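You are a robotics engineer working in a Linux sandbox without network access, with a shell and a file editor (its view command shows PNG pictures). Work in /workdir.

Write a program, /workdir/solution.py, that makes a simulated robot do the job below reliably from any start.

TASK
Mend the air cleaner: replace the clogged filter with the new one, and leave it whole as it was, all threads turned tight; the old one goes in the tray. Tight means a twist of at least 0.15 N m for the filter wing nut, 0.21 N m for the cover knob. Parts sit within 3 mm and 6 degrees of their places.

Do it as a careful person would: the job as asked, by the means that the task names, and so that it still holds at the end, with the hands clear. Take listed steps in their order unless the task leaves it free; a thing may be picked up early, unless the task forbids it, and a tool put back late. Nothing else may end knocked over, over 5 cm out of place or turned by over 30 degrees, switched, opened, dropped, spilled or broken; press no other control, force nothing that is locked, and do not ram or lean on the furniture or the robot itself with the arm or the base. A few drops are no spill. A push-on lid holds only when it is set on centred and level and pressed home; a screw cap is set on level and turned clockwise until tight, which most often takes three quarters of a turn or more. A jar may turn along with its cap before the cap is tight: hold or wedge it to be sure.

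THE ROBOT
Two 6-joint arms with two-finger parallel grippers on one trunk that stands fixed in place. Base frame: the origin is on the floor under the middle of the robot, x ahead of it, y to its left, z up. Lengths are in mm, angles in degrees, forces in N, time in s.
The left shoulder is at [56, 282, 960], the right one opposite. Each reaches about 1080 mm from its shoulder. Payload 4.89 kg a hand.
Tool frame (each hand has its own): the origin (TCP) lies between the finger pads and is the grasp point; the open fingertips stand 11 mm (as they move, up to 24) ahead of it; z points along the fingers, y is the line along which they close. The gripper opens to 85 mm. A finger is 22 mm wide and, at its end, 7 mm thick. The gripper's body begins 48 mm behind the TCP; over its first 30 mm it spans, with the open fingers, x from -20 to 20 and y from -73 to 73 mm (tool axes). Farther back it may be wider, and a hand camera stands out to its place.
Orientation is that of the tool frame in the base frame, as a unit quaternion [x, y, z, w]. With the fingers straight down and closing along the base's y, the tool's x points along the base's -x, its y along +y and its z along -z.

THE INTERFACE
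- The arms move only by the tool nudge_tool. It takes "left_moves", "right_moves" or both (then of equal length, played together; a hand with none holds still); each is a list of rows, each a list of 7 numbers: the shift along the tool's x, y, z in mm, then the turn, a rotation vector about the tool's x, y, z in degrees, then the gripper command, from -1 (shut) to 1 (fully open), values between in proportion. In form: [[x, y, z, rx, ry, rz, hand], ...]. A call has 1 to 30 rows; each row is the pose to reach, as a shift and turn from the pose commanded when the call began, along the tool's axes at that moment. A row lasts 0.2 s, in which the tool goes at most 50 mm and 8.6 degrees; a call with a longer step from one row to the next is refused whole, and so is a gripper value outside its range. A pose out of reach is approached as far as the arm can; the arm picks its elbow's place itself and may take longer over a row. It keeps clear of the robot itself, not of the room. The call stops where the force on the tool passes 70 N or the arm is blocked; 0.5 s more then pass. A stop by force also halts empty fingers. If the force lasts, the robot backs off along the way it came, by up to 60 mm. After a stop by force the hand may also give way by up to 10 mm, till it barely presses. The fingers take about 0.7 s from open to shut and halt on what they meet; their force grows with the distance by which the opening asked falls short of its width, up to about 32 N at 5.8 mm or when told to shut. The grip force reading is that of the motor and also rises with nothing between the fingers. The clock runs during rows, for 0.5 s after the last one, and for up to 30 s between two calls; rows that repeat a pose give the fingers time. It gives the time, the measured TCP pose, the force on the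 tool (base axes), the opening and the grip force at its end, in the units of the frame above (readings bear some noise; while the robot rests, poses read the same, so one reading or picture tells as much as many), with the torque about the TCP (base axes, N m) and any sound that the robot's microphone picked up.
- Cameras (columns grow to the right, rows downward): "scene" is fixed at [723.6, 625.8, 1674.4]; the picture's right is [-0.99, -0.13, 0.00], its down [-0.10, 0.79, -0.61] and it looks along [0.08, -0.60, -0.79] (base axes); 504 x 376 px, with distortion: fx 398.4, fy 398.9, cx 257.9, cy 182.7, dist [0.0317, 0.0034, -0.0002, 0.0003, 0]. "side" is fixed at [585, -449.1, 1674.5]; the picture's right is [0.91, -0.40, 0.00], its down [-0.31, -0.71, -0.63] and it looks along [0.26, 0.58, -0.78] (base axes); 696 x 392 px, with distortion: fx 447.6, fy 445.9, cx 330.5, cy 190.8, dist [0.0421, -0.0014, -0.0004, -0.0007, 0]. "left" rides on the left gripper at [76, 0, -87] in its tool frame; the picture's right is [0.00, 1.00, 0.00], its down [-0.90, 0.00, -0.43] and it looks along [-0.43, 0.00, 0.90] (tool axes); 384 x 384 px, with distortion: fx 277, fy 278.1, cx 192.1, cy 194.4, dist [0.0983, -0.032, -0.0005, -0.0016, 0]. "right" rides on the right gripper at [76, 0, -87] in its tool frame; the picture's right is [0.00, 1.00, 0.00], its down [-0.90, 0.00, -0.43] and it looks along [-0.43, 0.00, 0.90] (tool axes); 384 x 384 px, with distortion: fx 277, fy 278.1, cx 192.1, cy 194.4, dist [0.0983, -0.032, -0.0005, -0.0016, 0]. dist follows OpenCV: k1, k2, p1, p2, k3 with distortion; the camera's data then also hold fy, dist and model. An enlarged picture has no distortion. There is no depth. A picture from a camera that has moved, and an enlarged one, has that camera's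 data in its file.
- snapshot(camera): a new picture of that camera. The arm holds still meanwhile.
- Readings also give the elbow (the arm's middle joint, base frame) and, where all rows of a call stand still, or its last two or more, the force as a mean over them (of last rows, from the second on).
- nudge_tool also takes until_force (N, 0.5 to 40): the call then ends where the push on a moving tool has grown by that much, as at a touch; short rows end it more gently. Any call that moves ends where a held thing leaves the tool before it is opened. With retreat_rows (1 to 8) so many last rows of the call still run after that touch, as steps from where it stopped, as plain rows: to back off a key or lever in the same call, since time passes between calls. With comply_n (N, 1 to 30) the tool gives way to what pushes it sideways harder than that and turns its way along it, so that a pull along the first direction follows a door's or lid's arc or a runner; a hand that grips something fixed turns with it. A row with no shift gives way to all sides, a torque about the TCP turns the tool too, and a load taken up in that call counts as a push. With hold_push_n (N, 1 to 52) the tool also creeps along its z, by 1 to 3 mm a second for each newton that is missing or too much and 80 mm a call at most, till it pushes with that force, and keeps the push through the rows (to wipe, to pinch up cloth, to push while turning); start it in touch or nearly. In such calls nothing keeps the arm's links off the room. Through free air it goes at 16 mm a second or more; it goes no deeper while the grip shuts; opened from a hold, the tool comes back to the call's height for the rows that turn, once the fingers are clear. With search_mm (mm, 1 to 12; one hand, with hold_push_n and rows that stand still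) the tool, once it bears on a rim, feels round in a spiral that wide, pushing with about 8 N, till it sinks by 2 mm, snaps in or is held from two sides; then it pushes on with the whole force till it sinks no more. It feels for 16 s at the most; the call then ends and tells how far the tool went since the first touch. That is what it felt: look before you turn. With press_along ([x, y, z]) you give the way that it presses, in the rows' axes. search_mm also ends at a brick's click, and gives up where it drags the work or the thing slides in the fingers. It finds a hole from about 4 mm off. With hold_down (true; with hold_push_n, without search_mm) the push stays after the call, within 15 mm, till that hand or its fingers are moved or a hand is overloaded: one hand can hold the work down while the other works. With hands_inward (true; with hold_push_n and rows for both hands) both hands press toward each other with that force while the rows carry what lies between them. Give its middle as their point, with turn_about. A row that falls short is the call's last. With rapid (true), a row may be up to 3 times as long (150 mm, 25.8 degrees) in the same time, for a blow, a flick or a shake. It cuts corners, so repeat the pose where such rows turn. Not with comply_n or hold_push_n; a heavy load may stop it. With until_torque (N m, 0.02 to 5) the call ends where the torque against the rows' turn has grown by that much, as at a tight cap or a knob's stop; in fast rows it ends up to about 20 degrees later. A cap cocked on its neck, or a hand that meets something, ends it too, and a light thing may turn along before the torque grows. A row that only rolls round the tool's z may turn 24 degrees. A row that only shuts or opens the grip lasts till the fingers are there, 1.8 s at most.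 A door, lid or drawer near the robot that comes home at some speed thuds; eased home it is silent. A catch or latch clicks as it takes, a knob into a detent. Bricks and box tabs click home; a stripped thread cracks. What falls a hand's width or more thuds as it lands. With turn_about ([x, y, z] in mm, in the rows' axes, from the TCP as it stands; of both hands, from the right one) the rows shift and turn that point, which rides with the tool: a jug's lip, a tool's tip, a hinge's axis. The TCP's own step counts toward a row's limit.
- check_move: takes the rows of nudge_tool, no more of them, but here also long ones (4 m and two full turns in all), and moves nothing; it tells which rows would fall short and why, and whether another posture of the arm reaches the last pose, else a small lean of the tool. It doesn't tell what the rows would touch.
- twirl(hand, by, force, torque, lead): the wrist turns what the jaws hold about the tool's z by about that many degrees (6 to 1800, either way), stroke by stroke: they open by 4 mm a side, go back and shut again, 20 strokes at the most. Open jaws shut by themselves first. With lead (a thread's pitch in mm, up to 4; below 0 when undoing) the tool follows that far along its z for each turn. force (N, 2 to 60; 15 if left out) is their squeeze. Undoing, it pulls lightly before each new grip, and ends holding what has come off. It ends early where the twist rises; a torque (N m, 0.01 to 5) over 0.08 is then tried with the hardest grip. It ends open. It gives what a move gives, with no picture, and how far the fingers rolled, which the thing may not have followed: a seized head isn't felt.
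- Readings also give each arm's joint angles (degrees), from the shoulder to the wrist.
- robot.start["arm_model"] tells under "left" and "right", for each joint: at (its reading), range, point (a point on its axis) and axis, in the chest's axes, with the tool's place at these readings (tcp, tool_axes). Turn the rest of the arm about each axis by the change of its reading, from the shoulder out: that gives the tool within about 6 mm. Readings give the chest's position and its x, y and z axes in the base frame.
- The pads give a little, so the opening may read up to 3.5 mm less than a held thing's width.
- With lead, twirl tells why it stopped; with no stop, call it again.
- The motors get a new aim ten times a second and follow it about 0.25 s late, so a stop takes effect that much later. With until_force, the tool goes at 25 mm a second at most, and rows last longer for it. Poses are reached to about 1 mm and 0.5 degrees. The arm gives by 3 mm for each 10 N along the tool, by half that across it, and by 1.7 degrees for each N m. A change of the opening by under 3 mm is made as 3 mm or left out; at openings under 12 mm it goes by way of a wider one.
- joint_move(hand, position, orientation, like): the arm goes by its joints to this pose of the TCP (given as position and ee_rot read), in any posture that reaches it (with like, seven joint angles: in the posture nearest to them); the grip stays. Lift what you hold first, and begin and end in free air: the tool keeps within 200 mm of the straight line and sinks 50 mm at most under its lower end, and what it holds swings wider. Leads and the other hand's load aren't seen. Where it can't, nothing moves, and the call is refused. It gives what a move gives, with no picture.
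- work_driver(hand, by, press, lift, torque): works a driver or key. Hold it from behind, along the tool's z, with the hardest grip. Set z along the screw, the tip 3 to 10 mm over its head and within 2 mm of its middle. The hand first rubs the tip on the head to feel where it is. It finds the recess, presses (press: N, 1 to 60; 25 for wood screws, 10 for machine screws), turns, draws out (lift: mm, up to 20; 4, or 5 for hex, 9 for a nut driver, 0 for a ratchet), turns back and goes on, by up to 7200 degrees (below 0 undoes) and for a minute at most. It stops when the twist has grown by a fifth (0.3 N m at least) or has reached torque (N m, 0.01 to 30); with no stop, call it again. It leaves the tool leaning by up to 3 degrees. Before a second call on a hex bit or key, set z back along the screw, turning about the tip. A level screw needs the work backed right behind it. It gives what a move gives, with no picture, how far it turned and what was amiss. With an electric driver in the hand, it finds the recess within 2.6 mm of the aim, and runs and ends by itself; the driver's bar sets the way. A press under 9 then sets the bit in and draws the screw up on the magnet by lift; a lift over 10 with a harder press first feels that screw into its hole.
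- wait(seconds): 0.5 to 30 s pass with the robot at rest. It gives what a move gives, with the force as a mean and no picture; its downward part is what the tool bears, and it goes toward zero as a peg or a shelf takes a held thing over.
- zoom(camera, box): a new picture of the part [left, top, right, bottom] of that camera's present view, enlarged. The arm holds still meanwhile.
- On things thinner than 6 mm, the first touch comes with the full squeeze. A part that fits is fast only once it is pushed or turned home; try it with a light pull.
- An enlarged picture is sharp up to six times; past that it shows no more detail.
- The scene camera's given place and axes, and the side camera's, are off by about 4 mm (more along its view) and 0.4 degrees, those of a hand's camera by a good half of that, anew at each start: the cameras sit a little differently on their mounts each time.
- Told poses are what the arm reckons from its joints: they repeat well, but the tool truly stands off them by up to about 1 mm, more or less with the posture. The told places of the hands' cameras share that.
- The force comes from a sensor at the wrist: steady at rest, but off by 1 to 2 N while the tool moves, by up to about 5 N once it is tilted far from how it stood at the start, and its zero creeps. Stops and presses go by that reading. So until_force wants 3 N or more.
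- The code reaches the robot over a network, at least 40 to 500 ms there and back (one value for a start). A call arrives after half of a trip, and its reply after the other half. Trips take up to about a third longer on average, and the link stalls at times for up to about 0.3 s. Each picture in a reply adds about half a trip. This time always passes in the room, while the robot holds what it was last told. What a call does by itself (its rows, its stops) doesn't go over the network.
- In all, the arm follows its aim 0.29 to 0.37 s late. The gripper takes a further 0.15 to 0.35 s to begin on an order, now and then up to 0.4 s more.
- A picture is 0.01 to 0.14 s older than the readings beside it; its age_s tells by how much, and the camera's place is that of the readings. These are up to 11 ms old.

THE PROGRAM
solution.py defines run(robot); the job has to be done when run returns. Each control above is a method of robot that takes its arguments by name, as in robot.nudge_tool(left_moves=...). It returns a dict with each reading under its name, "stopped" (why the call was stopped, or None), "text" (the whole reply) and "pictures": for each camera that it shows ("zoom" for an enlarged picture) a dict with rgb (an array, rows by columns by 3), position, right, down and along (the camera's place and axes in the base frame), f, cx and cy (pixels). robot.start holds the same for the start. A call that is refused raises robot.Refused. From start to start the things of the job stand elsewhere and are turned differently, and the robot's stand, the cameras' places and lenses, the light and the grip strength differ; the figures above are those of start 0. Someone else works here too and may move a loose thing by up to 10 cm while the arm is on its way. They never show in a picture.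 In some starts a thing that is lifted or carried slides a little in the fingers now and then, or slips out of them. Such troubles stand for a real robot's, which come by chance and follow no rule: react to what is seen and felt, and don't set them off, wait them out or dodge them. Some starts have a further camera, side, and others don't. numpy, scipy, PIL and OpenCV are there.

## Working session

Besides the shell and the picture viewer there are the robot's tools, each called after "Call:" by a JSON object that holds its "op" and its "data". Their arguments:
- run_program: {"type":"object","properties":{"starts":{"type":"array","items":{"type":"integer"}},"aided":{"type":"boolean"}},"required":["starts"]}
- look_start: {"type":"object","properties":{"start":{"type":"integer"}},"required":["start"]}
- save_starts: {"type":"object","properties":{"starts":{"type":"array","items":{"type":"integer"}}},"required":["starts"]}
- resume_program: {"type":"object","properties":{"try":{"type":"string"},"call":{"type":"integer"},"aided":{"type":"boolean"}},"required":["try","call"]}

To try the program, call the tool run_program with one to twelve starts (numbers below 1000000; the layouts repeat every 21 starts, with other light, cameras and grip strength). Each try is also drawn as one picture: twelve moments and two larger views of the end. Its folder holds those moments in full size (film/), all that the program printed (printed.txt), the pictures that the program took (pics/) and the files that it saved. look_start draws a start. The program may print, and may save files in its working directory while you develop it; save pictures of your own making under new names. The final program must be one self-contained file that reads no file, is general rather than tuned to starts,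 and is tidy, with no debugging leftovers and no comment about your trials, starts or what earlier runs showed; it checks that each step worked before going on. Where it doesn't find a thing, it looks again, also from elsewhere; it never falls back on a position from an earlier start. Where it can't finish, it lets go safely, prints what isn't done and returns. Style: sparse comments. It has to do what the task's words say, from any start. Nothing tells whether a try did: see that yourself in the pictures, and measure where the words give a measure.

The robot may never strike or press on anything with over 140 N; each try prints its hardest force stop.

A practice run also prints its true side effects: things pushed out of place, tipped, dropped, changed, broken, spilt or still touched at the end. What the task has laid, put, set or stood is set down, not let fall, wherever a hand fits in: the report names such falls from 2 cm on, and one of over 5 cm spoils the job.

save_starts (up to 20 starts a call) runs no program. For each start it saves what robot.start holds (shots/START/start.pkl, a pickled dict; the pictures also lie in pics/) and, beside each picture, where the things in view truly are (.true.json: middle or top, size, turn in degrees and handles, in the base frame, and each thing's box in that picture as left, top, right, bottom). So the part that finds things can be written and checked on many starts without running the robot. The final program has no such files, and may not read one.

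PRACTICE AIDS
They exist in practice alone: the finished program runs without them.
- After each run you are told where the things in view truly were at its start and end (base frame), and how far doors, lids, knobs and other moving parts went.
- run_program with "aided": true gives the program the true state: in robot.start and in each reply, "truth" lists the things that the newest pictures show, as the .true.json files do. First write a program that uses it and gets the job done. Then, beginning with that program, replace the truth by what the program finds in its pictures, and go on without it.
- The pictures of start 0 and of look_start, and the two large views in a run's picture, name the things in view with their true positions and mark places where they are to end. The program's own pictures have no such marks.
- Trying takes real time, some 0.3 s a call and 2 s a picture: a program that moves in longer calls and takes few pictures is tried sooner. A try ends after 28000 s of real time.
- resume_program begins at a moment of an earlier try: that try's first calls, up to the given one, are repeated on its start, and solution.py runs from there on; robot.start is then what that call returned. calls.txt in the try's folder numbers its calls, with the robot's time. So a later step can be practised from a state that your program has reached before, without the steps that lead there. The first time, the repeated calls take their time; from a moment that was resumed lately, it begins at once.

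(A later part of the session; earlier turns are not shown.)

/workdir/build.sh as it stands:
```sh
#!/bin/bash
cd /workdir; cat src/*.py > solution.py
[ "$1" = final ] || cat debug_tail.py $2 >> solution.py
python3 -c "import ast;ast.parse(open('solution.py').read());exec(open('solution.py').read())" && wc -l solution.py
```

Call:
{"op": "run_program", "data": {"starts": [100,101,102,103,104,105,106,107,108,109,110,111]}}

```text
start 100: the program ran to its end; ended at 909 s after 461 calls; force stops 0; side effects: none; picture: runs/027_start100/film.png
truly, at the start (base frame, mm): new filter middle [792.0, -49.0, 765.0], turned 176.0 degrees; air cleaner cover middle [820.0, 150.0, 893.0], turned -90.0 degrees; cover knob middle [820.0, 150.0, 943.0], turned -90.0 degrees; scrap pan top [860.0, -160.0, 744.0], turned -90.0 degrees
truly, at the end (base frame, mm): new filter middle [821.0, 150.0, 883.0], turned -180.0 degrees; air cleaner cover middle [820.0, 150.0, 893.0], turned -89.0 degrees; cover knob middle [820.0, 150.0, 943.0], turned 12.0 degrees; clogged filter middle [862.0, -160.0, 769.0], turned -79.0 degrees; scrap pan top [860.0, -160.0, 744.0], turned -90.0 degrees
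Trying again: the clogged filter slipped out of the fingers.
Trying again: the new filter slipped out of the fingers.
The air cleaner is whole again, with the new filter; the clogged one is in the tray.

start 101: the program ran to its end; ended at 945 s after 455 calls; force stops 0; side effects: none; picture: runs/027_start101/film.png
truly, at the start (base frame, mm): new filter middle [784.0, -10.0, 765.0], turned -85.0 degrees; air cleaner cover middle [820.0, 150.0, 893.0], turned -90.0 degrees; cover knob middle [820.0, 150.0, 943.0], turned -90.0 degrees; scrap pan top [860.0, -160.0, 744.0], turned -90.0 degrees
truly, at the end (base frame, mm): new filter middle [821.0, 149.0, 883.0], turned -85.0 degrees; air cleaner cover middle [820.0, 150.0, 893.0], turned -79.0 degrees; cover knob middle [820.0, 150.0, 943.0], turned 16.0 degrees; clogged filter middle [861.0, -158.0, 769.0], turned -84.0 degrees; scrap pan top [860.0, -160.0, 744.0], turned -90.0 degrees
Trying again: the cover slipped out of the fingers.
The air cleaner is whole again, with the new filter; the clogged one is in the tray.

start 102: the program ran to its end; ended at 838 s after 461 calls; force stops 0; side effects: none; picture: runs/027_start102/film.png
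truly, at the start (base frame, mm): new filter middle [815.0, 87.0, 765.0], turned -32.0 degrees; air cleaner cover middle [820.0, 250.0, 893.0], turned -90.0 degrees; cover knob middle [820.0, 250.0, 943.0], turned -90.0 degrees; scrap pan top [860.0, -60.0, 744.0], turned -90.0 degrees
truly, at the end (base frame, mm): new filter middle [820.0, 250.0, 883.0], turned -32.0 degrees; air cleaner cover middle [820.0, 250.0, 893.0], turned -90.0 degrees; cover knob middle [820.0, 250.0, 943.0], turned 12.0 degrees; clogged filter middle [862.0, -61.0, 769.0], turned -90.0 degrees; scrap pan top [860.0, -60.0, 744.0], turned -90.0 degrees
The air cleaner is whole again, with the new filter; the clogged one is in the tray.

start 103: the program ran to its end; ended at 767 s after 455 calls; force stops 0; side effects: none; picture: runs/027_start103/film.png
truly, at the start (base frame, mm): new filter middle [783.0, 154.0, 765.0], turned -103.0 degrees; air cleaner cover middle [820.0, 200.0, 893.0], turned -90.0 degrees; cover knob middle [820.0, 200.0, 943.0], turned -90.0 degrees; scrap pan top [865.0, 3.0, 744.0], turned -4.0 degrees
truly, at the end (base frame, mm): new filter middle [820.0, 200.0, 883.0], turned -119.0 degrees; air cleaner cover middle [820.0, 200.0, 893.0], turned -90.0 degrees; cover knob middle [820.0, 200.0, 943.0], turned 10.0 degrees; clogged filter middle [847.0, 3.0, 769.0], turned -90.0 degrees; scrap pan top [865.0, 3.0, 744.0], turned -4.0 degrees
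The air cleaner is whole again, with the new filter; the clogged one is in the tray.

start 104: the program ran to its end; ended at 818 s after 443 calls; force stops 0; side effects: none; picture: runs/027_start104/film.png
truly, at the start (base frame, mm): new filter middle [821.0, -50.0, 765.0], turned -82.0 degrees; air cleaner cover middle [820.0, 100.0, 893.0], turned -90.0 degrees; cover knob middle [820.0, 100.0, 943.0], turned -90.0 degrees; scrap pan top [860.0, -210.0, 744.0], turned -90.0 degrees
truly, at the end (base frame, mm): new filter middle [820.0, 100.0, 883.0], turned -82.0 degrees; air cleaner cover middle [820.0, 100.0, 893.0], turned -90.0 degrees; cover knob middle [820.0, 100.0, 943.0], turned 10.0 degrees; clogged filter middle [861.0, -212.0, 769.0], turned -91.0 degrees; scrap pan top [860.0, -210.0, 744.0], turned -90.0 degrees
The air cleaner is whole again, with the new filter; the clogged one is in the tray.

start 105: the program ran to its end; ended at 753 s after 450 calls; force stops 0; side effects: none; picture: runs/027_start105/film.png
truly, at the start (base frame, mm): new filter middle [664.0, 53.0, 765.0], turned -56.0 degrees; air cleaner cover middle [820.0, 150.0, 893.0], turned -90.0 degrees; cover knob middle [820.0, 150.0, 943.0], turned -90.0 degrees; scrap pan top [799.0, -69.0, 744.0], turned 74.0 degrees
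truly, at the end (base frame, mm): new filter middle [820.0, 150.0, 883.0], turned -56.0 degrees; air cleaner cover middle [820.0, 150.0, 893.0], turned -89.0 degrees; cover knob middle [820.0, 150.0, 943.0], turned 8.0 degrees; clogged filter middle [801.0, -68.0, 769.0], turned -90.0 degrees; scrap pan top [799.0, -69.0, 744.0], turned 74.0 degrees
The air cleaner is whole again, with the new filter; the clogged one is in the tray.

start 106: the program ran to its end; ended at 961 s after 531 calls; force stops 0; side effects: none; picture: runs/027_start106/film.png
truly, at the start (base frame, mm): new filter middle [818.0, 73.0, 765.0], turned 129.0 degrees; air cleaner cover middle [820.0, 150.0, 893.0], turned -90.0 degrees; cover knob middle [820.0, 150.0, 943.0], turned -90.0 degrees; scrap pan top [860.0, -160.0, 744.0], turned -90.0 degrees
truly, at the end (base frame, mm): new filter middle [820.0, 150.0, 883.0], turned 85.0 degrees; air cleaner cover middle [821.0, 150.0, 893.0], turned -89.0 degrees; filter wing nut middle [820.0, 150.0, 917.0], turned -40.0 degrees; cover knob middle [820.0, 150.0, 943.0], turned 14.0 degrees; clogged filter middle [859.0, -162.0, 769.0], turned -103.0 degrees; scrap pan top [860.0, -160.0, 744.0], turned -90.0 degrees
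Trying again: the wing nut slipped out of the fingers.
The air cleaner is whole again, with the new filter; the clogged one is in the tray.

start 107: the program ran to its end; ended at 886 s after 468 calls; force stops 0; side effects: none; picture: runs/027_start107/film.png
truly, at the start (base frame, mm): new filter middle [847.0, -95.0, 765.0], turned 7.0 degrees; air cleaner cover middle [820.0, -150.0, 893.0], turned -90.0 degrees; cover knob middle [820.0, -150.0, 943.0], turned -90.0 degrees; scrap pan top [802.0, -274.0, 744.0], turned 116.0 degrees
truly, at the end (base frame, mm): new filter middle [820.0, -150.0, 883.0], turned 68.0 degrees; air cleaner cover middle [820.0, -150.0, 893.0], turned -90.0 degrees; cover knob middle [820.0, -150.0, 943.0], turned 12.0 degrees; clogged filter middle [801.0, -274.0, 769.0], turned -90.0 degrees; scrap pan top [802.0, -274.0, 744.0], turned 116.0 degrees
The air cleaner is whole again, with the new filter; the clogged one is in the tray.

start 108: the program ran to its end; ended at 848 s after 503 calls; force stops 0; side effects: none; picture: runs/027_start108/film.png
truly, at the start (base frame, mm): new filter middle [764.0, 85.0, 765.0], turned -9.0 degrees; air cleaner cover middle [820.0, 250.0, 893.0], turned -90.0 degrees; cover knob middle [820.0, 250.0, 943.0], turned -90.0 degrees; scrap pan top [860.0, -60.0, 744.0], turned -90.0 degrees
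truly, at the end (base frame, mm): new filter middle [820.0, 250.0, 883.0], turned -9.0 degrees; air cleaner cover middle [820.0, 250.0, 893.0], turned -89.0 degrees; cover knob middle [820.0, 250.0, 943.0], turned 12.0 degrees; clogged filter middle [861.0, -61.0, 769.0], turned -90.0 degrees; scrap pan top [860.0, -60.0, 744.0], turned -90.0 degrees
The air cleaner is whole again, with the new filter; the clogged one is in the tray.

start 109: the program ran to its end; ended at 882 s after 461 calls; force stops 0; side effects: none; picture: runs/027_start109/film.png
truly, at the start (base frame, mm): new filter middle [759.0, 114.0, 765.0], turned 168.0 degrees; air cleaner cover middle [820.0, 250.0, 893.0], turned -90.0 degrees; cover knob middle [820.0, 250.0, 943.0], turned -90.0 degrees; scrap pan top [822.0, -27.0, 744.0], turned 41.0 degrees
truly, at the end (base frame, mm): new filter middle [820.0, 250.0, 883.0], turned 167.0 degrees; air cleaner cover middle [820.0, 249.0, 893.0], turned -90.0 degrees; cover knob middle [820.0, 250.0, 943.0], turned 13.0 degrees; clogged filter middle [824.0, -29.0, 769.0], turned -90.0 degrees; scrap pan top [822.0, -27.0, 744.0], turned 41.0 degrees
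Trying again: the cover isn't where it was.
The air cleaner is whole again, with the new filter; the clogged one is in the tray.

start 110: the program ran to its end; ended at 1043 s after 486 calls; force stops 0; side effects: none; picture: runs/027_start110/film.png
truly, at the start (base frame, mm): new filter middle [800.0, 95.0, 765.0], turned 165.0 degrees; air cleaner cover middle [820.0, 200.0, 893.0], turned -90.0 degrees; cover knob middle [820.0, 200.0, 943.0], turned -90.0 degrees; scrap pan top [860.0, -110.0, 744.0], turned -90.0 degrees
truly, at the end (base frame, mm): new filter middle [820.0, 200.0, 883.0], turned 150.0 degrees; air cleaner cover middle [821.0, 200.0, 893.0], turned -87.0 degrees; filter wing nut middle [820.0, 200.0, 917.0], turned -44.0 degrees; cover knob middle [820.0, 200.0, 943.0], turned 10.0 degrees; clogged filter middle [861.0, -111.0, 769.0], turned -90.0 degrees; scrap pan top [860.0, -110.0, 744.0], turned -90.0 degrees
Trying again: the wing nut slipped out of the fingers.
The air cleaner is whole again, with the new filter; the clogged one is in the tray.

start 111: the program ran to its end; ended at 814 s after 449 calls; force stops 0; side effects: none; picture: runs/027_start111/film.png
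truly, at the start (base frame, mm): new filter middle [753.0, -22.0, 765.0], turned -36.0 degrees; air cleaner cover middle [820.0, 100.0, 893.0], turned -90.0 degrees; cover knob middle [820.0, 100.0, 943.0], turned -90.0 degrees; scrap pan top [860.0, -210.0, 744.0], turned -90.0 degrees
truly, at the end (base frame, mm): new filter middle [820.0, 100.0, 883.0], turned -37.0 degrees; air cleaner cover middle [820.0, 99.0, 893.0], turned -90.0 degrees; cover knob middle [820.0, 100.0, 943.0], turned 13.0 degrees; clogged filter middle [862.0, -206.0, 769.0], turned -95.0 degrees; scrap pan top [860.0, -210.0, 744.0], turned -90.0 degrees
The air cleaner is whole again, with the new filter; the clogged one is in the tray.
```

View /workdir/runs/027_start101/film.png

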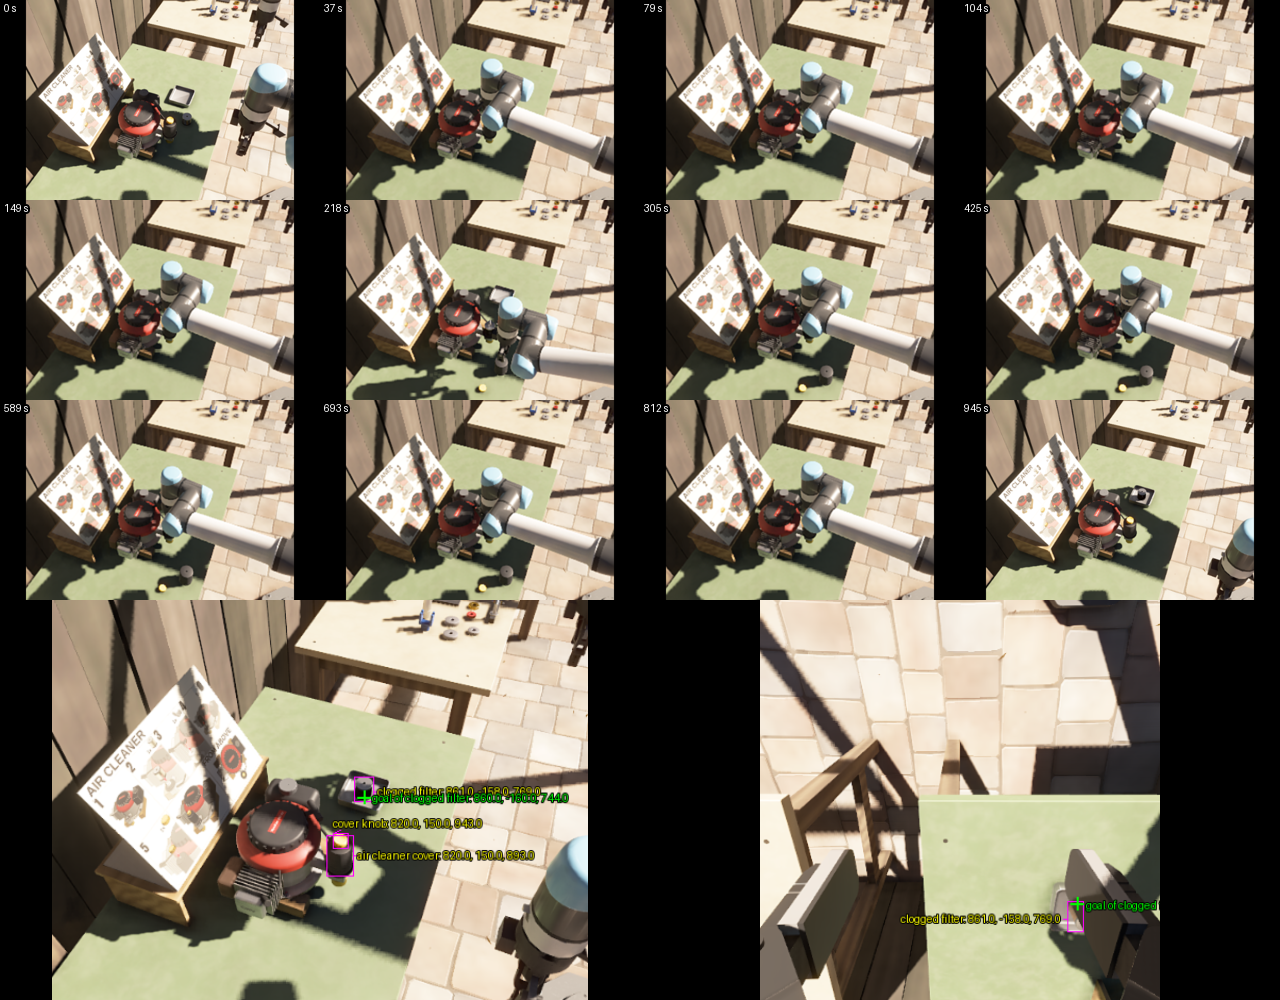

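```bash
cd /workdir && cat lk.py | head -30; grep -n "inspect.*cover\|hold.*" runs/025_start54/trace.txt | cut -c1-140; ls runs/027_start101/pics | head -80 | tr '\n' ' '
```

```text
exec(open('/workdir/dev.py').read())
SH={'knob':KNOB,'cover':COVER,'clogged filter':FILTER,'new filter':FILTER,'wing nut':NUT,'tray':TRAY,'air cleaner':CLEANER}
def load(run): return pickle.load(open(f'/workdir/runs/{run}/log.pkl','rb'))
def vw(e): return View(e['pic'],e['lens'],e['screens'])
def show(e,txt='',over=True):
    v=vw(e)
    if 'pose' in e and over: return draw(v,SH[e['name']],Pose(*e['pose']),txt=txt+f" q{e['q']:.2f}")
    return draw(v,txt=txt)
import sys
if sys.argv[0].endswith('lk.py'):
    import sys
    ims=[]; cache={}
    for a in sys.argv[3:]:
        run,ids=a.split(':'); L=cache.setdefault(run,load(run))
        for i in ids.split(','): ims.append(show(L[int(i.rstrip('r'))],run[4:].replace('start','s')+'#'+i,not i.endswith('r')))
    mont(ims,'/workdir/v/a.png',int(sys.argv[1]),(int(sys.argv[2]),)*2)
131: 222.6   inspect#18 left cover [689.9 340.6 780.8] yaw -1 tilt 0 moved [-0.4  0.6  0. ] q 0.87 true [691.0, 340.0, 781.0] yaw -90.0 tilt
273: 464.7   hold#26 True [-1.9  0.1 53.9] tilt 1.2 [819.1 200.6 990.3] true [820.0, 200.0, 991.0] yaw 72.0 tilt 0
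298: 501.2   hold#30 True [-0.   0.9 26.3] tilt 0.9 [819.1 201.1 974.9] true [820.0, 200.0, 976.0] yaw 0.0 tilt 0
392: 664.8   inspect#32 left cover [689.8 340.5 780.8] yaw -4 tilt 0 moved [-0.  -0.1  0. ] q 0.88 true [691.0, 340.0, 781.0] yaw -90.0 tilt
396: 669.4   inspect#33 left cover [690.  340.9 780.9] yaw -4 tilt 0 moved [0.1 0.3 0. ] q 0.83 true [691.0, 340.0, 781.0] yaw -90.0 tilt 0
402: 679.5   hold#34 True [-0.1  0.6 71.5] tilt 0.3 [ 819.6  200.2 1005.3] true [820.0, 200.0, 1006.0] yaw -90.0 tilt 1
411: 694.5   inspect#35 left cover [819.8 200.5 892.9] yaw -2 tilt 0 moved [0.4 0.1 0.1] q 0.81 true [821.0, 200.0, 893.0] yaw -90.0 tilt 0
428: 715.9   hold#38 True [-0.7  0.5 26.1] tilt 0.9 [818.6 202.1 975.6] true [819.0, 201.0, 976.0] yaw 45.0 tilt 1
000_left.json 000_left.png 000_right.json 000_right.png 000_scene.json 000_scene.png 000_side.json 000_side.png 003_left.json 003_left.png 004_zoom.json 004_zoom.png 006_left.json 006_left.png 007_right.json 007_right.png 008_scene.json 008_scene.png 009_left.json 009_left.png 010_zoom.json 010_zoom.png 011_left.json 011_left.png 012_zoom.json 012_zoom.png 013_zoom.json 013_zoom.png 017_zoom.json 017_zoom.png 020_zoom.json 020_zoom.png 022_zoom.json 022_zoom.png 025_zoom.json 025_zoom.png 116_zoom.json 116_zoom.png 134_left.json 134_left.png 135_zoom.json 135_zoom.png 138_zoom.json 138_zoom.png 142_zoom.json 142_zoom.png 150_zoom.json 150_zoom.png 152_zoom.json 152_zoom.png 264_zoom.json 264_zoom.png 278_zoom.json 278_zoom.png 282_zoom.json 282_zoom.png 286_zoom.json 286_zoom.png 291_zoom.json 291_zoom.png 296_zoom.json 296_zoom.png 297_zoom.json 297_zoom.png 301_zoom.json 301_zoom.png 304_zoom.json 304_zoom.png 309_zoom.json 309_zoom.png 316_zoom.json 316_zoom.png 320_zoom.json 320_zoom.png 323_zoom.json 323_zoom.png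 328_zoom.json 328_zoom.png 409_zoom.json 409_zoom.png 
```

```bash
cd /workdir && python3 lk.py 3 400 025_start54:18r,32r,33r,34r,35r,39r
```

```text
(no output)
```

View /workdir/v/a.png

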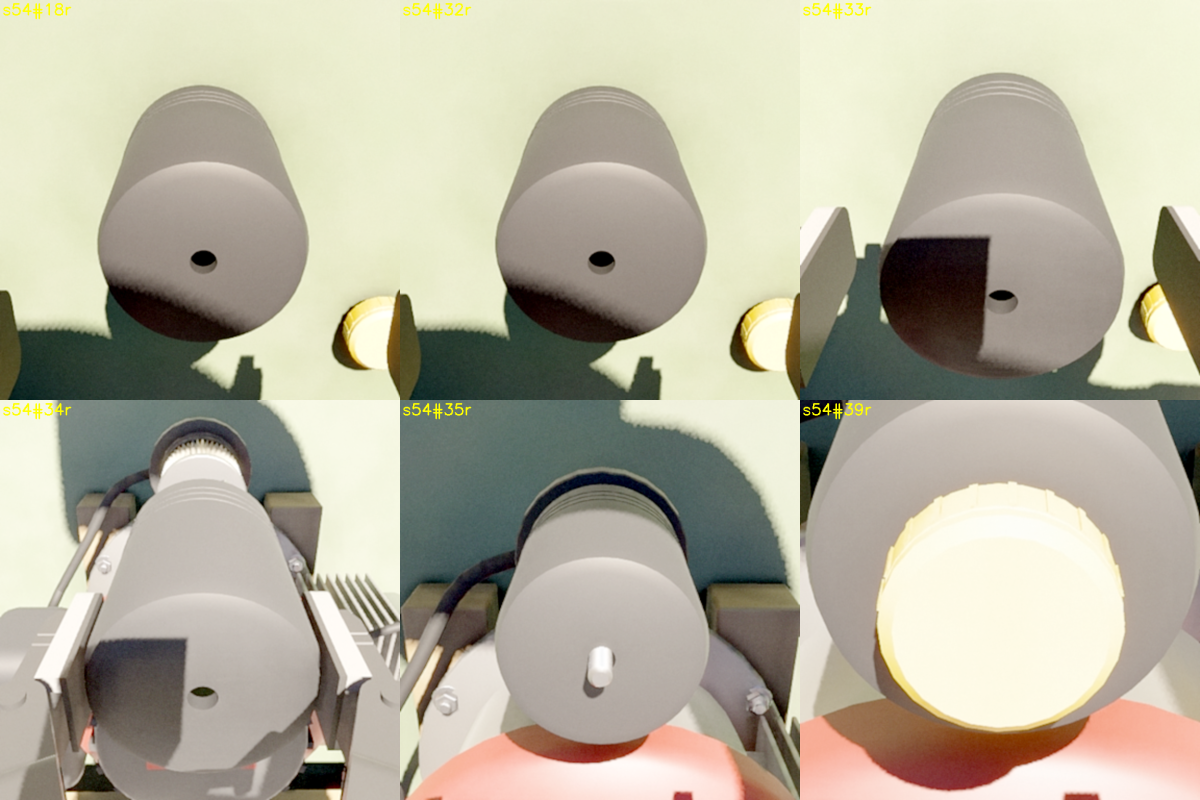

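Call:
{"op": "run_program", "data": {"starts": [112,113,114,115,116,117,118,119,120,200,201,202]}}

```text
start 112: the program ran to its end; ended at 858 s after 450 calls; force stops 0; side effects: none; picture: runs/028_start112/film.png
truly, at the start (base frame, mm): new filter middle [838.0, -19.0, 765.0], turned 30.0 degrees; air cleaner cover middle [820.0, 150.0, 893.0], turned -90.0 degrees; cover knob middle [820.0, 150.0, 943.0], turned -90.0 degrees; scrap pan top [860.0, -160.0, 744.0], turned -90.0 degrees
truly, at the end (base frame, mm): new filter middle [821.0, 150.0, 883.0], turned 15.0 degrees; air cleaner cover middle [821.0, 150.0, 893.0], turned -90.0 degrees; cover knob middle [820.0, 150.0, 943.0], turned 14.0 degrees; clogged filter middle [860.0, -158.0, 769.0], turned -89.0 degrees; scrap pan top [860.0, -160.0, 744.0], turned -90.0 degrees
The air cleaner is whole again, with the new filter; the clogged one is in the tray.

start 113: the program ran to its end; ended at 772 s after 456 calls; force stops 0; side effects: none; picture: runs/028_start113/film.png
truly, at the start (base frame, mm): new filter middle [737.0, 94.0, 765.0], turned -59.0 degrees; air cleaner cover middle [820.0, 200.0, 893.0], turned -90.0 degrees; cover knob middle [820.0, 200.0, 943.0], turned -90.0 degrees; scrap pan top [788.0, -35.0, 744.0], turned 161.0 degrees
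truly, at the end (base frame, mm): new filter middle [821.0, 200.0, 883.0], turned -59.0 degrees; air cleaner cover middle [821.0, 200.0, 893.0], turned -91.0 degrees; cover knob middle [820.0, 200.0, 943.0], turned 13.0 degrees; clogged filter middle [787.0, -37.0, 769.0], turned -90.0 degrees; scrap pan top [788.0, -35.0, 744.0], turned 161.0 degrees
The air cleaner is whole again, with the new filter; the clogged one is in the tray.

start 114: the program ran to its end; ended at 843 s after 484 calls; force stops 0; side effects: none; picture: runs/028_start114/film.png
truly, at the start (base frame, mm): new filter middle [790.0, 21.0, 765.0], turned 167.0 degrees; air cleaner cover middle [820.0, 100.0, 893.0], turned -90.0 degrees; cover knob middle [820.0, 100.0, 943.0], turned -90.0 degrees; scrap pan top [860.0, -210.0, 744.0], turned -90.0 degrees
truly, at the end (base frame, mm): new filter middle [820.0, 100.0, 883.0], turned 136.0 degrees; air cleaner cover middle [820.0, 100.0, 893.0], turned -91.0 degrees; filter wing nut middle [820.0, 100.0, 917.0], turned -35.0 degrees; cover knob middle [820.0, 100.0, 943.0], turned 14.0 degrees; clogged filter middle [861.0, -208.0, 769.0], turned -90.0 degrees; scrap pan top [860.0, -210.0, 744.0], turned -90.0 degrees
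Trying again: the wing nut isn't where it was.
The air cleaner is whole again, with the new filter; the clogged one is in the tray.

start 115: the program ran to its end; ended at 862 s after 466 calls; force stops 0; side effects: none; picture: runs/028_start115/film.png
truly, at the start (base frame, mm): new filter middle [667.0, -76.0, 765.0], turned -50.0 degrees; air cleaner cover middle [820.0, 150.0, 893.0], turned -90.0 degrees; cover knob middle [820.0, 150.0, 943.0], turned -90.0 degrees; scrap pan top [864.0, -64.0, 744.0], turned 1.0 degrees
truly, at the end (base frame, mm): new filter middle [820.0, 150.0, 883.0], turned -50.0 degrees; air cleaner cover middle [821.0, 150.0, 893.0], turned -90.0 degrees; cover knob middle [820.0, 150.0, 943.0], turned 12.0 degrees; clogged filter middle [865.0, -64.0, 769.0], turned -90.0 degrees; scrap pan top [864.0, -64.0, 744.0], turned 1.0 degrees
The air cleaner is whole again, with the new filter; the clogged one is in the tray.

start 116: the program ran to its end; ended at 805 s after 473 calls; force stops 0; side effects: none; picture: runs/028_start116/film.png
truly, at the start (base frame, mm): new filter middle [802.0, 2.0, 765.0], turned 4.0 degrees; air cleaner cover middle [820.0, 50.0, 893.0], turned -90.0 degrees; cover knob middle [820.0, 50.0, 943.0], turned -90.0 degrees; scrap pan top [676.0, -172.0, 744.0], turned -176.0 degrees; tray middle [676.0, -172.0, 752.0], turned -176.0 degrees
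truly, at the end (base frame, mm): new filter middle [821.0, 49.0, 883.0], turned -15.0 degrees; air cleaner cover middle [821.0, 50.0, 893.0], turned -83.0 degrees; cover knob middle [820.0, 50.0, 943.0], turned 13.0 degrees; clogged filter middle [675.0, -172.0, 769.0], turned -90.0 degrees; scrap pan top [676.0, -172.0, 744.0], turned -176.0 degrees
Trying again: the new filter slipped out of the fingers.
The air cleaner is whole again, with the new filter; the clogged one is in the tray.

start 117: the program ran to its end; ended at 895 s after 437 calls; force stops 0; side effects: none; picture: runs/028_start117/film.png
truly, at the start (base frame, mm): new filter middle [750.0, 206.0, 765.0], turned 71.0 degrees; air cleaner cover middle [820.0, 200.0, 893.0], turned -90.0 degrees; cover knob middle [820.0, 200.0, 943.0], turned -90.0 degrees; scrap pan top [744.0, -37.0, 744.0], turned -112.0 degrees
truly, at the end (base frame, mm): new filter middle [820.0, 200.0, 883.0], turned 72.0 degrees; air cleaner cover middle [821.0, 200.0, 893.0], turned -89.0 degrees; cover knob middle [820.0, 200.0, 943.0], turned 13.0 degrees; clogged filter middle [743.0, -37.0, 769.0], turned -90.0 degrees; scrap pan top [744.0, -37.0, 744.0], turned -112.0 degrees
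The air cleaner is whole again, with the new filter; the clogged one is in the tray.

start 118: the program ran to its end; ended at 773 s after 477 calls; force stops 0; side effects: none; picture: runs/028_start118/film.png
truly, at the start (base frame, mm): new filter middle [743.0, 33.0, 765.0], turned 56.0 degrees; air cleaner cover middle [820.0, 150.0, 893.0], turned -90.0 degrees; cover knob middle [820.0, 150.0, 943.0], turned -90.0 degrees; scrap pan top [766.0, -136.0, 744.0], turned -110.0 degrees
truly, at the end (base frame, mm): new filter middle [820.0, 150.0, 883.0], turned 56.0 degrees; air cleaner cover middle [820.0, 150.0, 893.0], turned -153.0 degrees; cover knob middle [820.0, 150.0, 943.0], turned 12.0 degrees; clogged filter middle [757.0, -135.0, 769.0], turned -85.0 degrees; scrap pan top [766.0, -136.0, 744.0], turned -110.0 degrees
Trying again: the cover slipped out of the fingers.
The air cleaner is whole again, with the new filter; the clogged one is in the tray.

start 119: the program ran to its end; ended at 836 s after 490 calls; force stops 0; side effects: none; picture: runs/028_start119/film.png
truly, at the start (base frame, mm): new filter middle [751.0, 36.0, 765.0], turned -178.0 degrees; air cleaner cover middle [820.0, 150.0, 893.0], turned -90.0 degrees; cover knob middle [820.0, 150.0, 943.0], turned -90.0 degrees; scrap pan top [825.0, -94.0, 744.0], turned -13.0 degrees
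truly, at the end (base frame, mm): new filter middle [820.0, 150.0, 883.0], turned -178.0 degrees; air cleaner cover middle [821.0, 150.0, 893.0], turned -90.0 degrees; cover knob middle [820.0, 150.0, 943.0], turned -69.0 degrees; clogged filter middle [826.0, -95.0, 769.0], turned -90.0 degrees; scrap pan top [825.0, -94.0, 744.0], turned -13.0 degrees
The air cleaner is whole again, with the new filter; the clogged one is in the tray.

start 120: the program ran to its end; ended at 763 s after 456 calls; force stops 0; side effects: none; picture: runs/028_start120/film.png
truly, at the start (base frame, mm): new filter middle [727.0, 99.0, 765.0], turned 163.0 degrees; air cleaner cover middle [820.0, 150.0, 893.0], turned -90.0 degrees; cover knob middle [820.0, 150.0, 943.0], turned -90.0 degrees; scrap pan top [860.0, -160.0, 744.0], turned -90.0 degrees
truly, at the end (base frame, mm): new filter middle [820.0, 150.0, 883.0], turned 165.0 degrees; air cleaner cover middle [821.0, 150.0, 893.0], turned -91.0 degrees; cover knob middle [820.0, 150.0, 943.0], turned 13.0 degrees; clogged filter middle [857.0, -159.0, 769.0], turned -90.0 degrees; scrap pan top [860.0, -160.0, 744.0], turned -90.0 degrees
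Trying again: the clogged filter isn't where it was.
The air cleaner is whole again, with the new filter; the clogged one is in the tray.

start 200: the program ran to its end; ended at 880 s after 514 calls; force stops 0; side effects: none; picture: runs/028_start200/film.png
truly, at the start (base frame, mm): new filter middle [802.0, 2.0, 765.0], turned 4.0 degrees; air cleaner cover middle [820.0, 50.0, 893.0], turned -90.0 degrees; cover knob middle [820.0, 50.0, 943.0], turned -90.0 degrees; scrap pan top [676.0, -172.0, 744.0], turned -176.0 degrees
truly, at the end (base frame, mm): new filter middle [820.0, 49.0, 883.0], turned -46.0 degrees; air cleaner cover middle [820.0, 50.0, 893.0], turned -90.0 degrees; filter wing nut middle [820.0, 50.0, 917.0], turned 138.0 degrees; cover knob middle [820.0, 50.0, 943.0], turned 11.0 degrees; clogged filter middle [676.0, -175.0, 769.0], turned -90.0 degrees; scrap pan top [676.0, -172.0, 744.0], turned -176.0 degrees
Trying again: the wing nut slipped out of the fingers.
Trying again: the wing nut slipped out of the fingers.
Trying again: the wing nut slipped out of the fingers.
The air cleaner is whole again, with the new filter; the clogged one is in the tray.

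start 201: the program ran to its end; ended at 912 s after 466 calls; force stops 0; side effects: none; picture: runs/028_start201/film.png
truly, at the start (base frame, mm): new filter middle [750.0, 206.0, 765.0], turned 71.0 degrees; air cleaner cover middle [820.0, 200.0, 893.0], turned -90.0 degrees; cover knob middle [820.0, 200.0, 943.0], turned -90.0 degrees; scrap pan top [744.0, -37.0, 744.0], turned -112.0 degrees
truly, at the end (base frame, mm): new filter middle [820.0, 200.0, 883.0], turned 76.0 degrees; air cleaner cover middle [821.0, 200.0, 893.0], turned -108.0 degrees; filter wing nut middle [820.0, 200.0, 917.0], turned -42.0 degrees; cover knob middle [820.0, 200.0, 943.0], turned 15.0 degrees; clogged filter middle [744.0, -35.0, 769.0], turned -84.0 degrees; scrap pan top [744.0, -37.0, 744.0], turned -112.0 degrees
Trying again: the wing nut slipped out of the fingers.
Trying again: the cover slipped out of the fingers.
The air cleaner is whole again, with the new filter; the clogged one is in the tray.

start 202: the program ran to its end; ended at 750 s after 443 calls; force stops 0; side effects: none; picture: runs/028_start202/film.png
truly, at the start (base frame, mm): new filter middle [743.0, 33.0, 765.0], turned 56.0 degrees; air cleaner cover middle [820.0, 150.0, 893.0], turned -90.0 degrees; cover knob middle [820.0, 150.0, 943.0], turned -90.0 degrees; scrap pan top [766.0, -136.0, 744.0], turned -110.0 degrees
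truly, at the end (base frame, mm): new filter middle [821.0, 150.0, 883.0], turned 56.0 degrees; air cleaner cover middle [821.0, 150.0, 893.0], turned -91.0 degrees; cover knob middle [820.0, 150.0, 943.0], turned 12.0 degrees; clogged filter middle [767.0, -136.0, 769.0], turned -90.0 degrees; scrap pan top [766.0, -136.0, 744.0], turned -110.0 degrees
The air cleaner is whole again, with the new filter; the clogged one is in the tray.
```

```bash
cd /workdir && ./build.sh dev
```

```text
1295 solution.py
```

Call:
{"op": "run_program", "data": {"starts": [200,201,203,204,205,206,207,208,209,210,211,212], "aided": true}}

```text
start 200: the program ran to its end; ended at 807 s after 483 calls; force stops 0; side effects: none; picture: runs/029_start200/film.png
truly, at the start (base frame, mm): new filter middle [802.0, 2.0, 765.0], turned 4.0 degrees; air cleaner cover middle [820.0, 50.0, 893.0], turned -90.0 degrees; cover knob middle [820.0, 50.0, 943.0], turned -90.0 degrees; scrap pan top [676.0, -172.0, 744.0], turned -176.0 degrees
truly, at the end (base frame, mm): new filter middle [820.0, 49.0, 883.0], turned -31.0 degrees; air cleaner cover middle [820.0, 50.0, 893.0], turned -90.0 degrees; cover knob middle [820.0, 50.0, 943.0], turned 12.0 degrees; clogged filter middle [674.0, -173.0, 769.0], turned -90.0 degrees; scrap pan top [676.0, -172.0, 744.0], turned -176.0 degrees
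421 Trying again: the new filter slipped out of the fingers.
628 Trying again: the cover isn't where it was.
800 The air cleaner is whole again, with the new filter; the clogged one is in the tray.
cpu 18

start 201: the program ran to its end; ended at 863 s after 454 calls; force stops 0; side effects: none; picture: runs/029_start201/film.png
truly, at the start (base frame, mm): new filter middle [750.0, 206.0, 765.0], turned 71.0 degrees; air cleaner cover middle [820.0, 200.0, 893.0], turned -90.0 degrees; cover knob middle [820.0, 200.0, 943.0], turned -90.0 degrees; scrap pan top [744.0, -37.0, 744.0], turned -112.0 degrees
truly, at the end (base frame, mm): new filter middle [821.0, 200.0, 883.0], turned 72.0 degrees; air cleaner cover middle [689.0, 340.0, 781.0], turned -87.0 degrees; filter wing nut middle [799.0, 330.0, 749.0], turned -15.0 degrees; cover knob middle [770.0, 421.0, 749.0], turned 44.0 degrees; clogged filter middle [744.0, -35.0, 769.0], turned -90.0 degrees; scrap pan top [744.0, -37.0, 744.0], turned -112.0 degrees
210 Trying again: the cover slipped out of the fingers.
532 Trying again: the wing nut slipped out of the fingers.
571 Trying again: the wing nut slipped out of the fingers.
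855 Stopped: it went wrong too often. Not done: fit the wing nut, fit the cover, fit the knob, check the tray once more.
cpu 74

start 203: the program ran to its end; ended at 867 s after 473 calls; force stops 0; side effects: none; picture: runs/029_start203/film.png
truly, at the start (base frame, mm): new filter middle [751.0, 36.0, 765.0], turned -178.0 degrees; air cleaner cover middle [820.0, 150.0, 893.0], turned -90.0 degrees; cover knob middle [820.0, 150.0, 943.0], turned -90.0 degrees; scrap pan top [825.0, -94.0, 744.0], turned -13.0 degrees
truly, at the end (base frame, mm): new filter middle [820.0, 149.0, 883.0], turned -178.0 degrees; air cleaner cover middle [820.0, 150.0, 893.0], turned -91.0 degrees; cover knob middle [820.0, 150.0, 943.0], turned 13.0 degrees; clogged filter middle [826.0, -95.0, 769.0], turned -89.0 degrees; scrap pan top [825.0, -94.0, 744.0], turned -13.0 degrees
858 The air cleaner is whole again, with the new filter; the clogged one is in the tray.
cpu 14

start 204: the program ran to its end; ended at 1014 s after 544 calls; force stops 0; side effects: none; picture: runs/029_start204/film.png
truly, at the start (base frame, mm): new filter middle [727.0, 99.0, 765.0], turned 163.0 degrees; air cleaner cover middle [820.0, 150.0, 893.0], turned -90.0 degrees; cover knob middle [820.0, 150.0, 943.0], turned -90.0 degrees; scrap pan top [860.0, -160.0, 744.0], turned -90.0 degrees
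truly, at the end (base frame, mm): new filter middle [820.0, 150.0, 883.0], turned 165.0 degrees; air cleaner cover middle [821.0, 150.0, 893.0], turned -96.0 degrees; cover knob middle [820.0, 150.0, 943.0], turned 29.0 degrees; clogged filter middle [860.0, -162.0, 769.0], turned -89.0 degrees; scrap pan top [860.0, -160.0, 744.0], turned -90.0 degrees
765 Trying again: the knob slipped out of the fingers.
1005 The air cleaner is whole again, with the new filter; the clogged one is in the tray.
cpu 21

start 205: the program ran to its end; ended at 808 s after 417 calls; force stops 4, the hardest at 70 N; side effects: none; picture: runs/029_start205/film.png
truly, at the start (base frame, mm): new filter middle [792.0, -50.0, 765.0], turned 176.0 degrees; air cleaner cover middle [820.0, 150.0, 893.0], turned -90.0 degrees; cover knob middle [820.0, 150.0, 943.0], turned -90.0 degrees; scrap pan top [860.0, -160.0, 744.0], turned -90.0 degrees
truly, at the end (base frame, mm): new filter middle [820.0, 150.0, 883.0], turned -167.0 degrees; air cleaner cover middle [690.0, 290.0, 781.0], turned -89.0 degrees; filter wing nut middle [814.0, 283.0, 747.0], turned 132.0 degrees; cover knob middle [769.0, 369.0, 749.0], turned 47.0 degrees; clogged filter middle [859.0, -162.0, 769.0], turned -90.0 degrees; scrap pan top [860.0, -160.0, 744.0], turned -90.0 degrees
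550 Trying again: the wing nut slipped out of the fingers.
603 Trying again: the arm was stopped on its way.
636 Trying again: the arm was stopped on its way.
669 Trying again: the arm was stopped on its way.
700 Trying again: the arm was stopped on its way.
732 Trying again: the arm was stopped on its way.
764 Trying again: the arm was stopped on its way.
792 Stopped: it went wrong too often. Not done: fit the wing nut, fit the cover, fit the knob, check the tray once more.
800 Trying again: the arm was stopped on its way.
cpu 44

start 206: the program ran to its end; ended at 810 s after 478 calls; force stops 0; side effects: none; picture: runs/029_start206/film.png
truly, at the start (base frame, mm): new filter middle [784.0, -10.0, 765.0], turned -85.0 degrees; air cleaner cover middle [820.0, 150.0, 893.0], turned -90.0 degrees; cover knob middle [820.0, 150.0, 943.0], turned -90.0 degrees; scrap pan top [860.0, -160.0, 744.0], turned -90.0 degrees
truly, at the end (base frame, mm): new filter middle [821.0, 149.0, 883.0], turned -85.0 degrees; air cleaner cover middle [820.0, 150.0, 893.0], turned -90.0 degrees; cover knob middle [820.0, 150.0, 943.0], turned 14.0 degrees; clogged filter middle [858.0, -161.0, 769.0], turned -90.0 degrees; scrap pan top [860.0, -160.0, 744.0], turned -90.0 degrees
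802 The air cleaner is whole again, with the new filter; the clogged one is in the tray.
cpu 11

start 207: the program ran to its end; ended at 809 s after 487 calls; force stops 0; side effects: none; picture: runs/029_start207/film.png
truly, at the start (base frame, mm): new filter middle [815.0, 87.0, 765.0], turned -32.0 degrees; air cleaner cover middle [820.0, 250.0, 893.0], turned -90.0 degrees; cover knob middle [820.0, 250.0, 943.0], turned -90.0 degrees; scrap pan top [860.0, -60.0, 744.0], turned -90.0 degrees
truly, at the end (base frame, mm): new filter middle [820.0, 250.0, 883.0], turned -32.0 degrees; air cleaner cover middle [819.0, 571.0, 781.0], turned -90.0 degrees; filter wing nut middle [681.0, 360.0, 747.0], turned -88.0 degrees; cover knob middle [770.0, 470.0, 749.0], turned -49.0 degrees; clogged filter middle [861.0, -64.0, 769.0], turned -90.0 degrees; scrap pan top [860.0, -60.0, 744.0], turned -90.0 degrees
155 Trying again: the knob slipped out of the fingers.
508 Trying again: the wing nut slipped out of the fingers.
800 Stopped: it went wrong too often. Not done: fit the wing nut, fit the cover, fit the knob, check the tray once more.
cpu 67

start 208: the program ran to its end; ended at 822 s after 487 calls; force stops 0; side effects: none; picture: runs/029_start208/film.png
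truly, at the start (base frame, mm): new filter middle [783.0, 154.0, 765.0], turned -103.0 degrees; air cleaner cover middle [820.0, 200.0, 893.0], turned -90.0 degrees; cover knob middle [820.0, 200.0, 943.0], turned -90.0 degrees; scrap pan top [865.0, 3.0, 744.0], turned -4.0 degrees
truly, at the end (base frame, mm): new filter middle [820.0, 199.0, 883.0], turned -109.0 degrees; air cleaner cover middle [820.0, 199.0, 893.0], turned -90.0 degrees; cover knob middle [820.0, 200.0, 943.0], turned 94.0 degrees; clogged filter middle [848.0, 1.0, 769.0], turned -90.0 degrees; scrap pan top [865.0, 3.0, 744.0], turned -4.0 degrees
154 Trying again: the knob slipped out of the fingers.
814 The air cleaner is whole again, with the new filter; the clogged one is in the tray.
cpu 24

start 209: the program ran to its end; ended at 809 s after 464 calls; force stops 0; side effects: none; picture: runs/029_start209/film.png
truly, at the start (base frame, mm): new filter middle [821.0, -50.0, 765.0], turned -82.0 degrees; air cleaner cover middle [820.0, 100.0, 893.0], turned -90.0 degrees; cover knob middle [820.0, 100.0, 943.0], turned -90.0 degrees; scrap pan top [860.0, -210.0, 744.0], turned -90.0 degrees
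truly, at the end (base frame, mm): new filter middle [820.0, 99.0, 883.0], turned -82.0 degrees; air cleaner cover middle [821.0, 100.0, 893.0], turned -90.0 degrees; cover knob middle [820.0, 100.0, 943.0], turned 11.0 degrees; clogged filter middle [860.0, -212.0, 769.0], turned -90.0 degrees; scrap pan top [860.0, -210.0, 744.0], turned -90.0 degrees
801 The air cleaner is whole again, with the new filter; the clogged one is in the tray.
cpu 13

start 210: the program ran to its end; ended at 855 s after 507 calls; force stops 0; side effects: none; picture: runs/029_start210/film.png
truly, at the start (base frame, mm): new filter middle [664.0, 53.0, 765.0], turned -56.0 degrees; air cleaner cover middle [820.0, 150.0, 893.0], turned -90.0 degrees; cover knob middle [820.0, 150.0, 943.0], turned -90.0 degrees; scrap pan top [799.0, -69.0, 744.0], turned 74.0 degrees
truly, at the end (base frame, mm): new filter middle [820.0, 150.0, 883.0], turned -51.0 degrees; air cleaner cover middle [821.0, 149.0, 893.0], turned -90.0 degrees; filter wing nut middle [820.0, 150.0, 917.0], turned -38.0 degrees; cover knob middle [820.0, 150.0, 943.0], turned 9.0 degrees; clogged filter middle [798.0, -70.0, 769.0], turned -90.0 degrees; scrap pan top [799.0, -69.0, 744.0], turned 74.0 degrees
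446 Trying again: the wing nut slipped out of the fingers.
847 The air cleaner is whole again, with the new filter; the clogged one is in the tray.
cpu 50

start 211: the program ran to its end; ended at 808 s after 482 calls; force stops 0; side effects: none; picture: runs/029_start211/film.png
truly, at the start (base frame, mm): new filter middle [818.0, 73.0, 765.0], turned 129.0 degrees; air cleaner cover middle [820.0, 150.0, 893.0], turned -90.0 degrees; cover knob middle [820.0, 150.0, 943.0], turned -90.0 degrees; scrap pan top [860.0, -160.0, 744.0], turned -90.0 degrees
truly, at the end (base frame, mm): new filter middle [820.0, 150.0, 883.0], turned 83.0 degrees; air cleaner cover middle [820.0, 150.0, 893.0], turned -90.0 degrees; filter wing nut middle [820.0, 150.0, 917.0], turned 142.0 degrees; cover knob middle [820.0, 150.0, 943.0], turned 12.0 degrees; clogged filter middle [859.0, -160.0, 769.0], turned -90.0 degrees; scrap pan top [860.0, -160.0, 744.0], turned -90.0 degrees
486 Trying again: the wing nut isn't where it was.
800 The air cleaner is whole again, with the new filter; the clogged one is in the tray.
cpu 13

start 212: the program ran to its end; ended at 852 s after 459 calls; force stops 0; side effects: none; picture: runs/029_start212/film.png
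truly, at the start (base frame, mm): new filter middle [847.0, -96.0, 765.0], turned 7.0 degrees; air cleaner cover middle [820.0, -150.0, 893.0], turned -90.0 degrees; cover knob middle [820.0, -150.0, 943.0], turned -90.0 degrees; scrap pan top [802.0, -274.0, 744.0], turned 116.0 degrees
truly, at the end (base frame, mm): new filter middle [819.0, -151.0, 883.0], turned 79.0 degrees; air cleaner cover middle [821.0, -151.0, 893.0], turned -90.0 degrees; cover knob middle [820.0, -150.0, 943.0], turned 12.0 degrees; clogged filter middle [801.0, -275.0, 769.0], turned -90.0 degrees; scrap pan top [802.0, -274.0, 744.0], turned 116.0 degrees
494 searched new filter
845 The air cleaner is whole again, with the new filter; the clogged one is in the tray.
cpu 19
```

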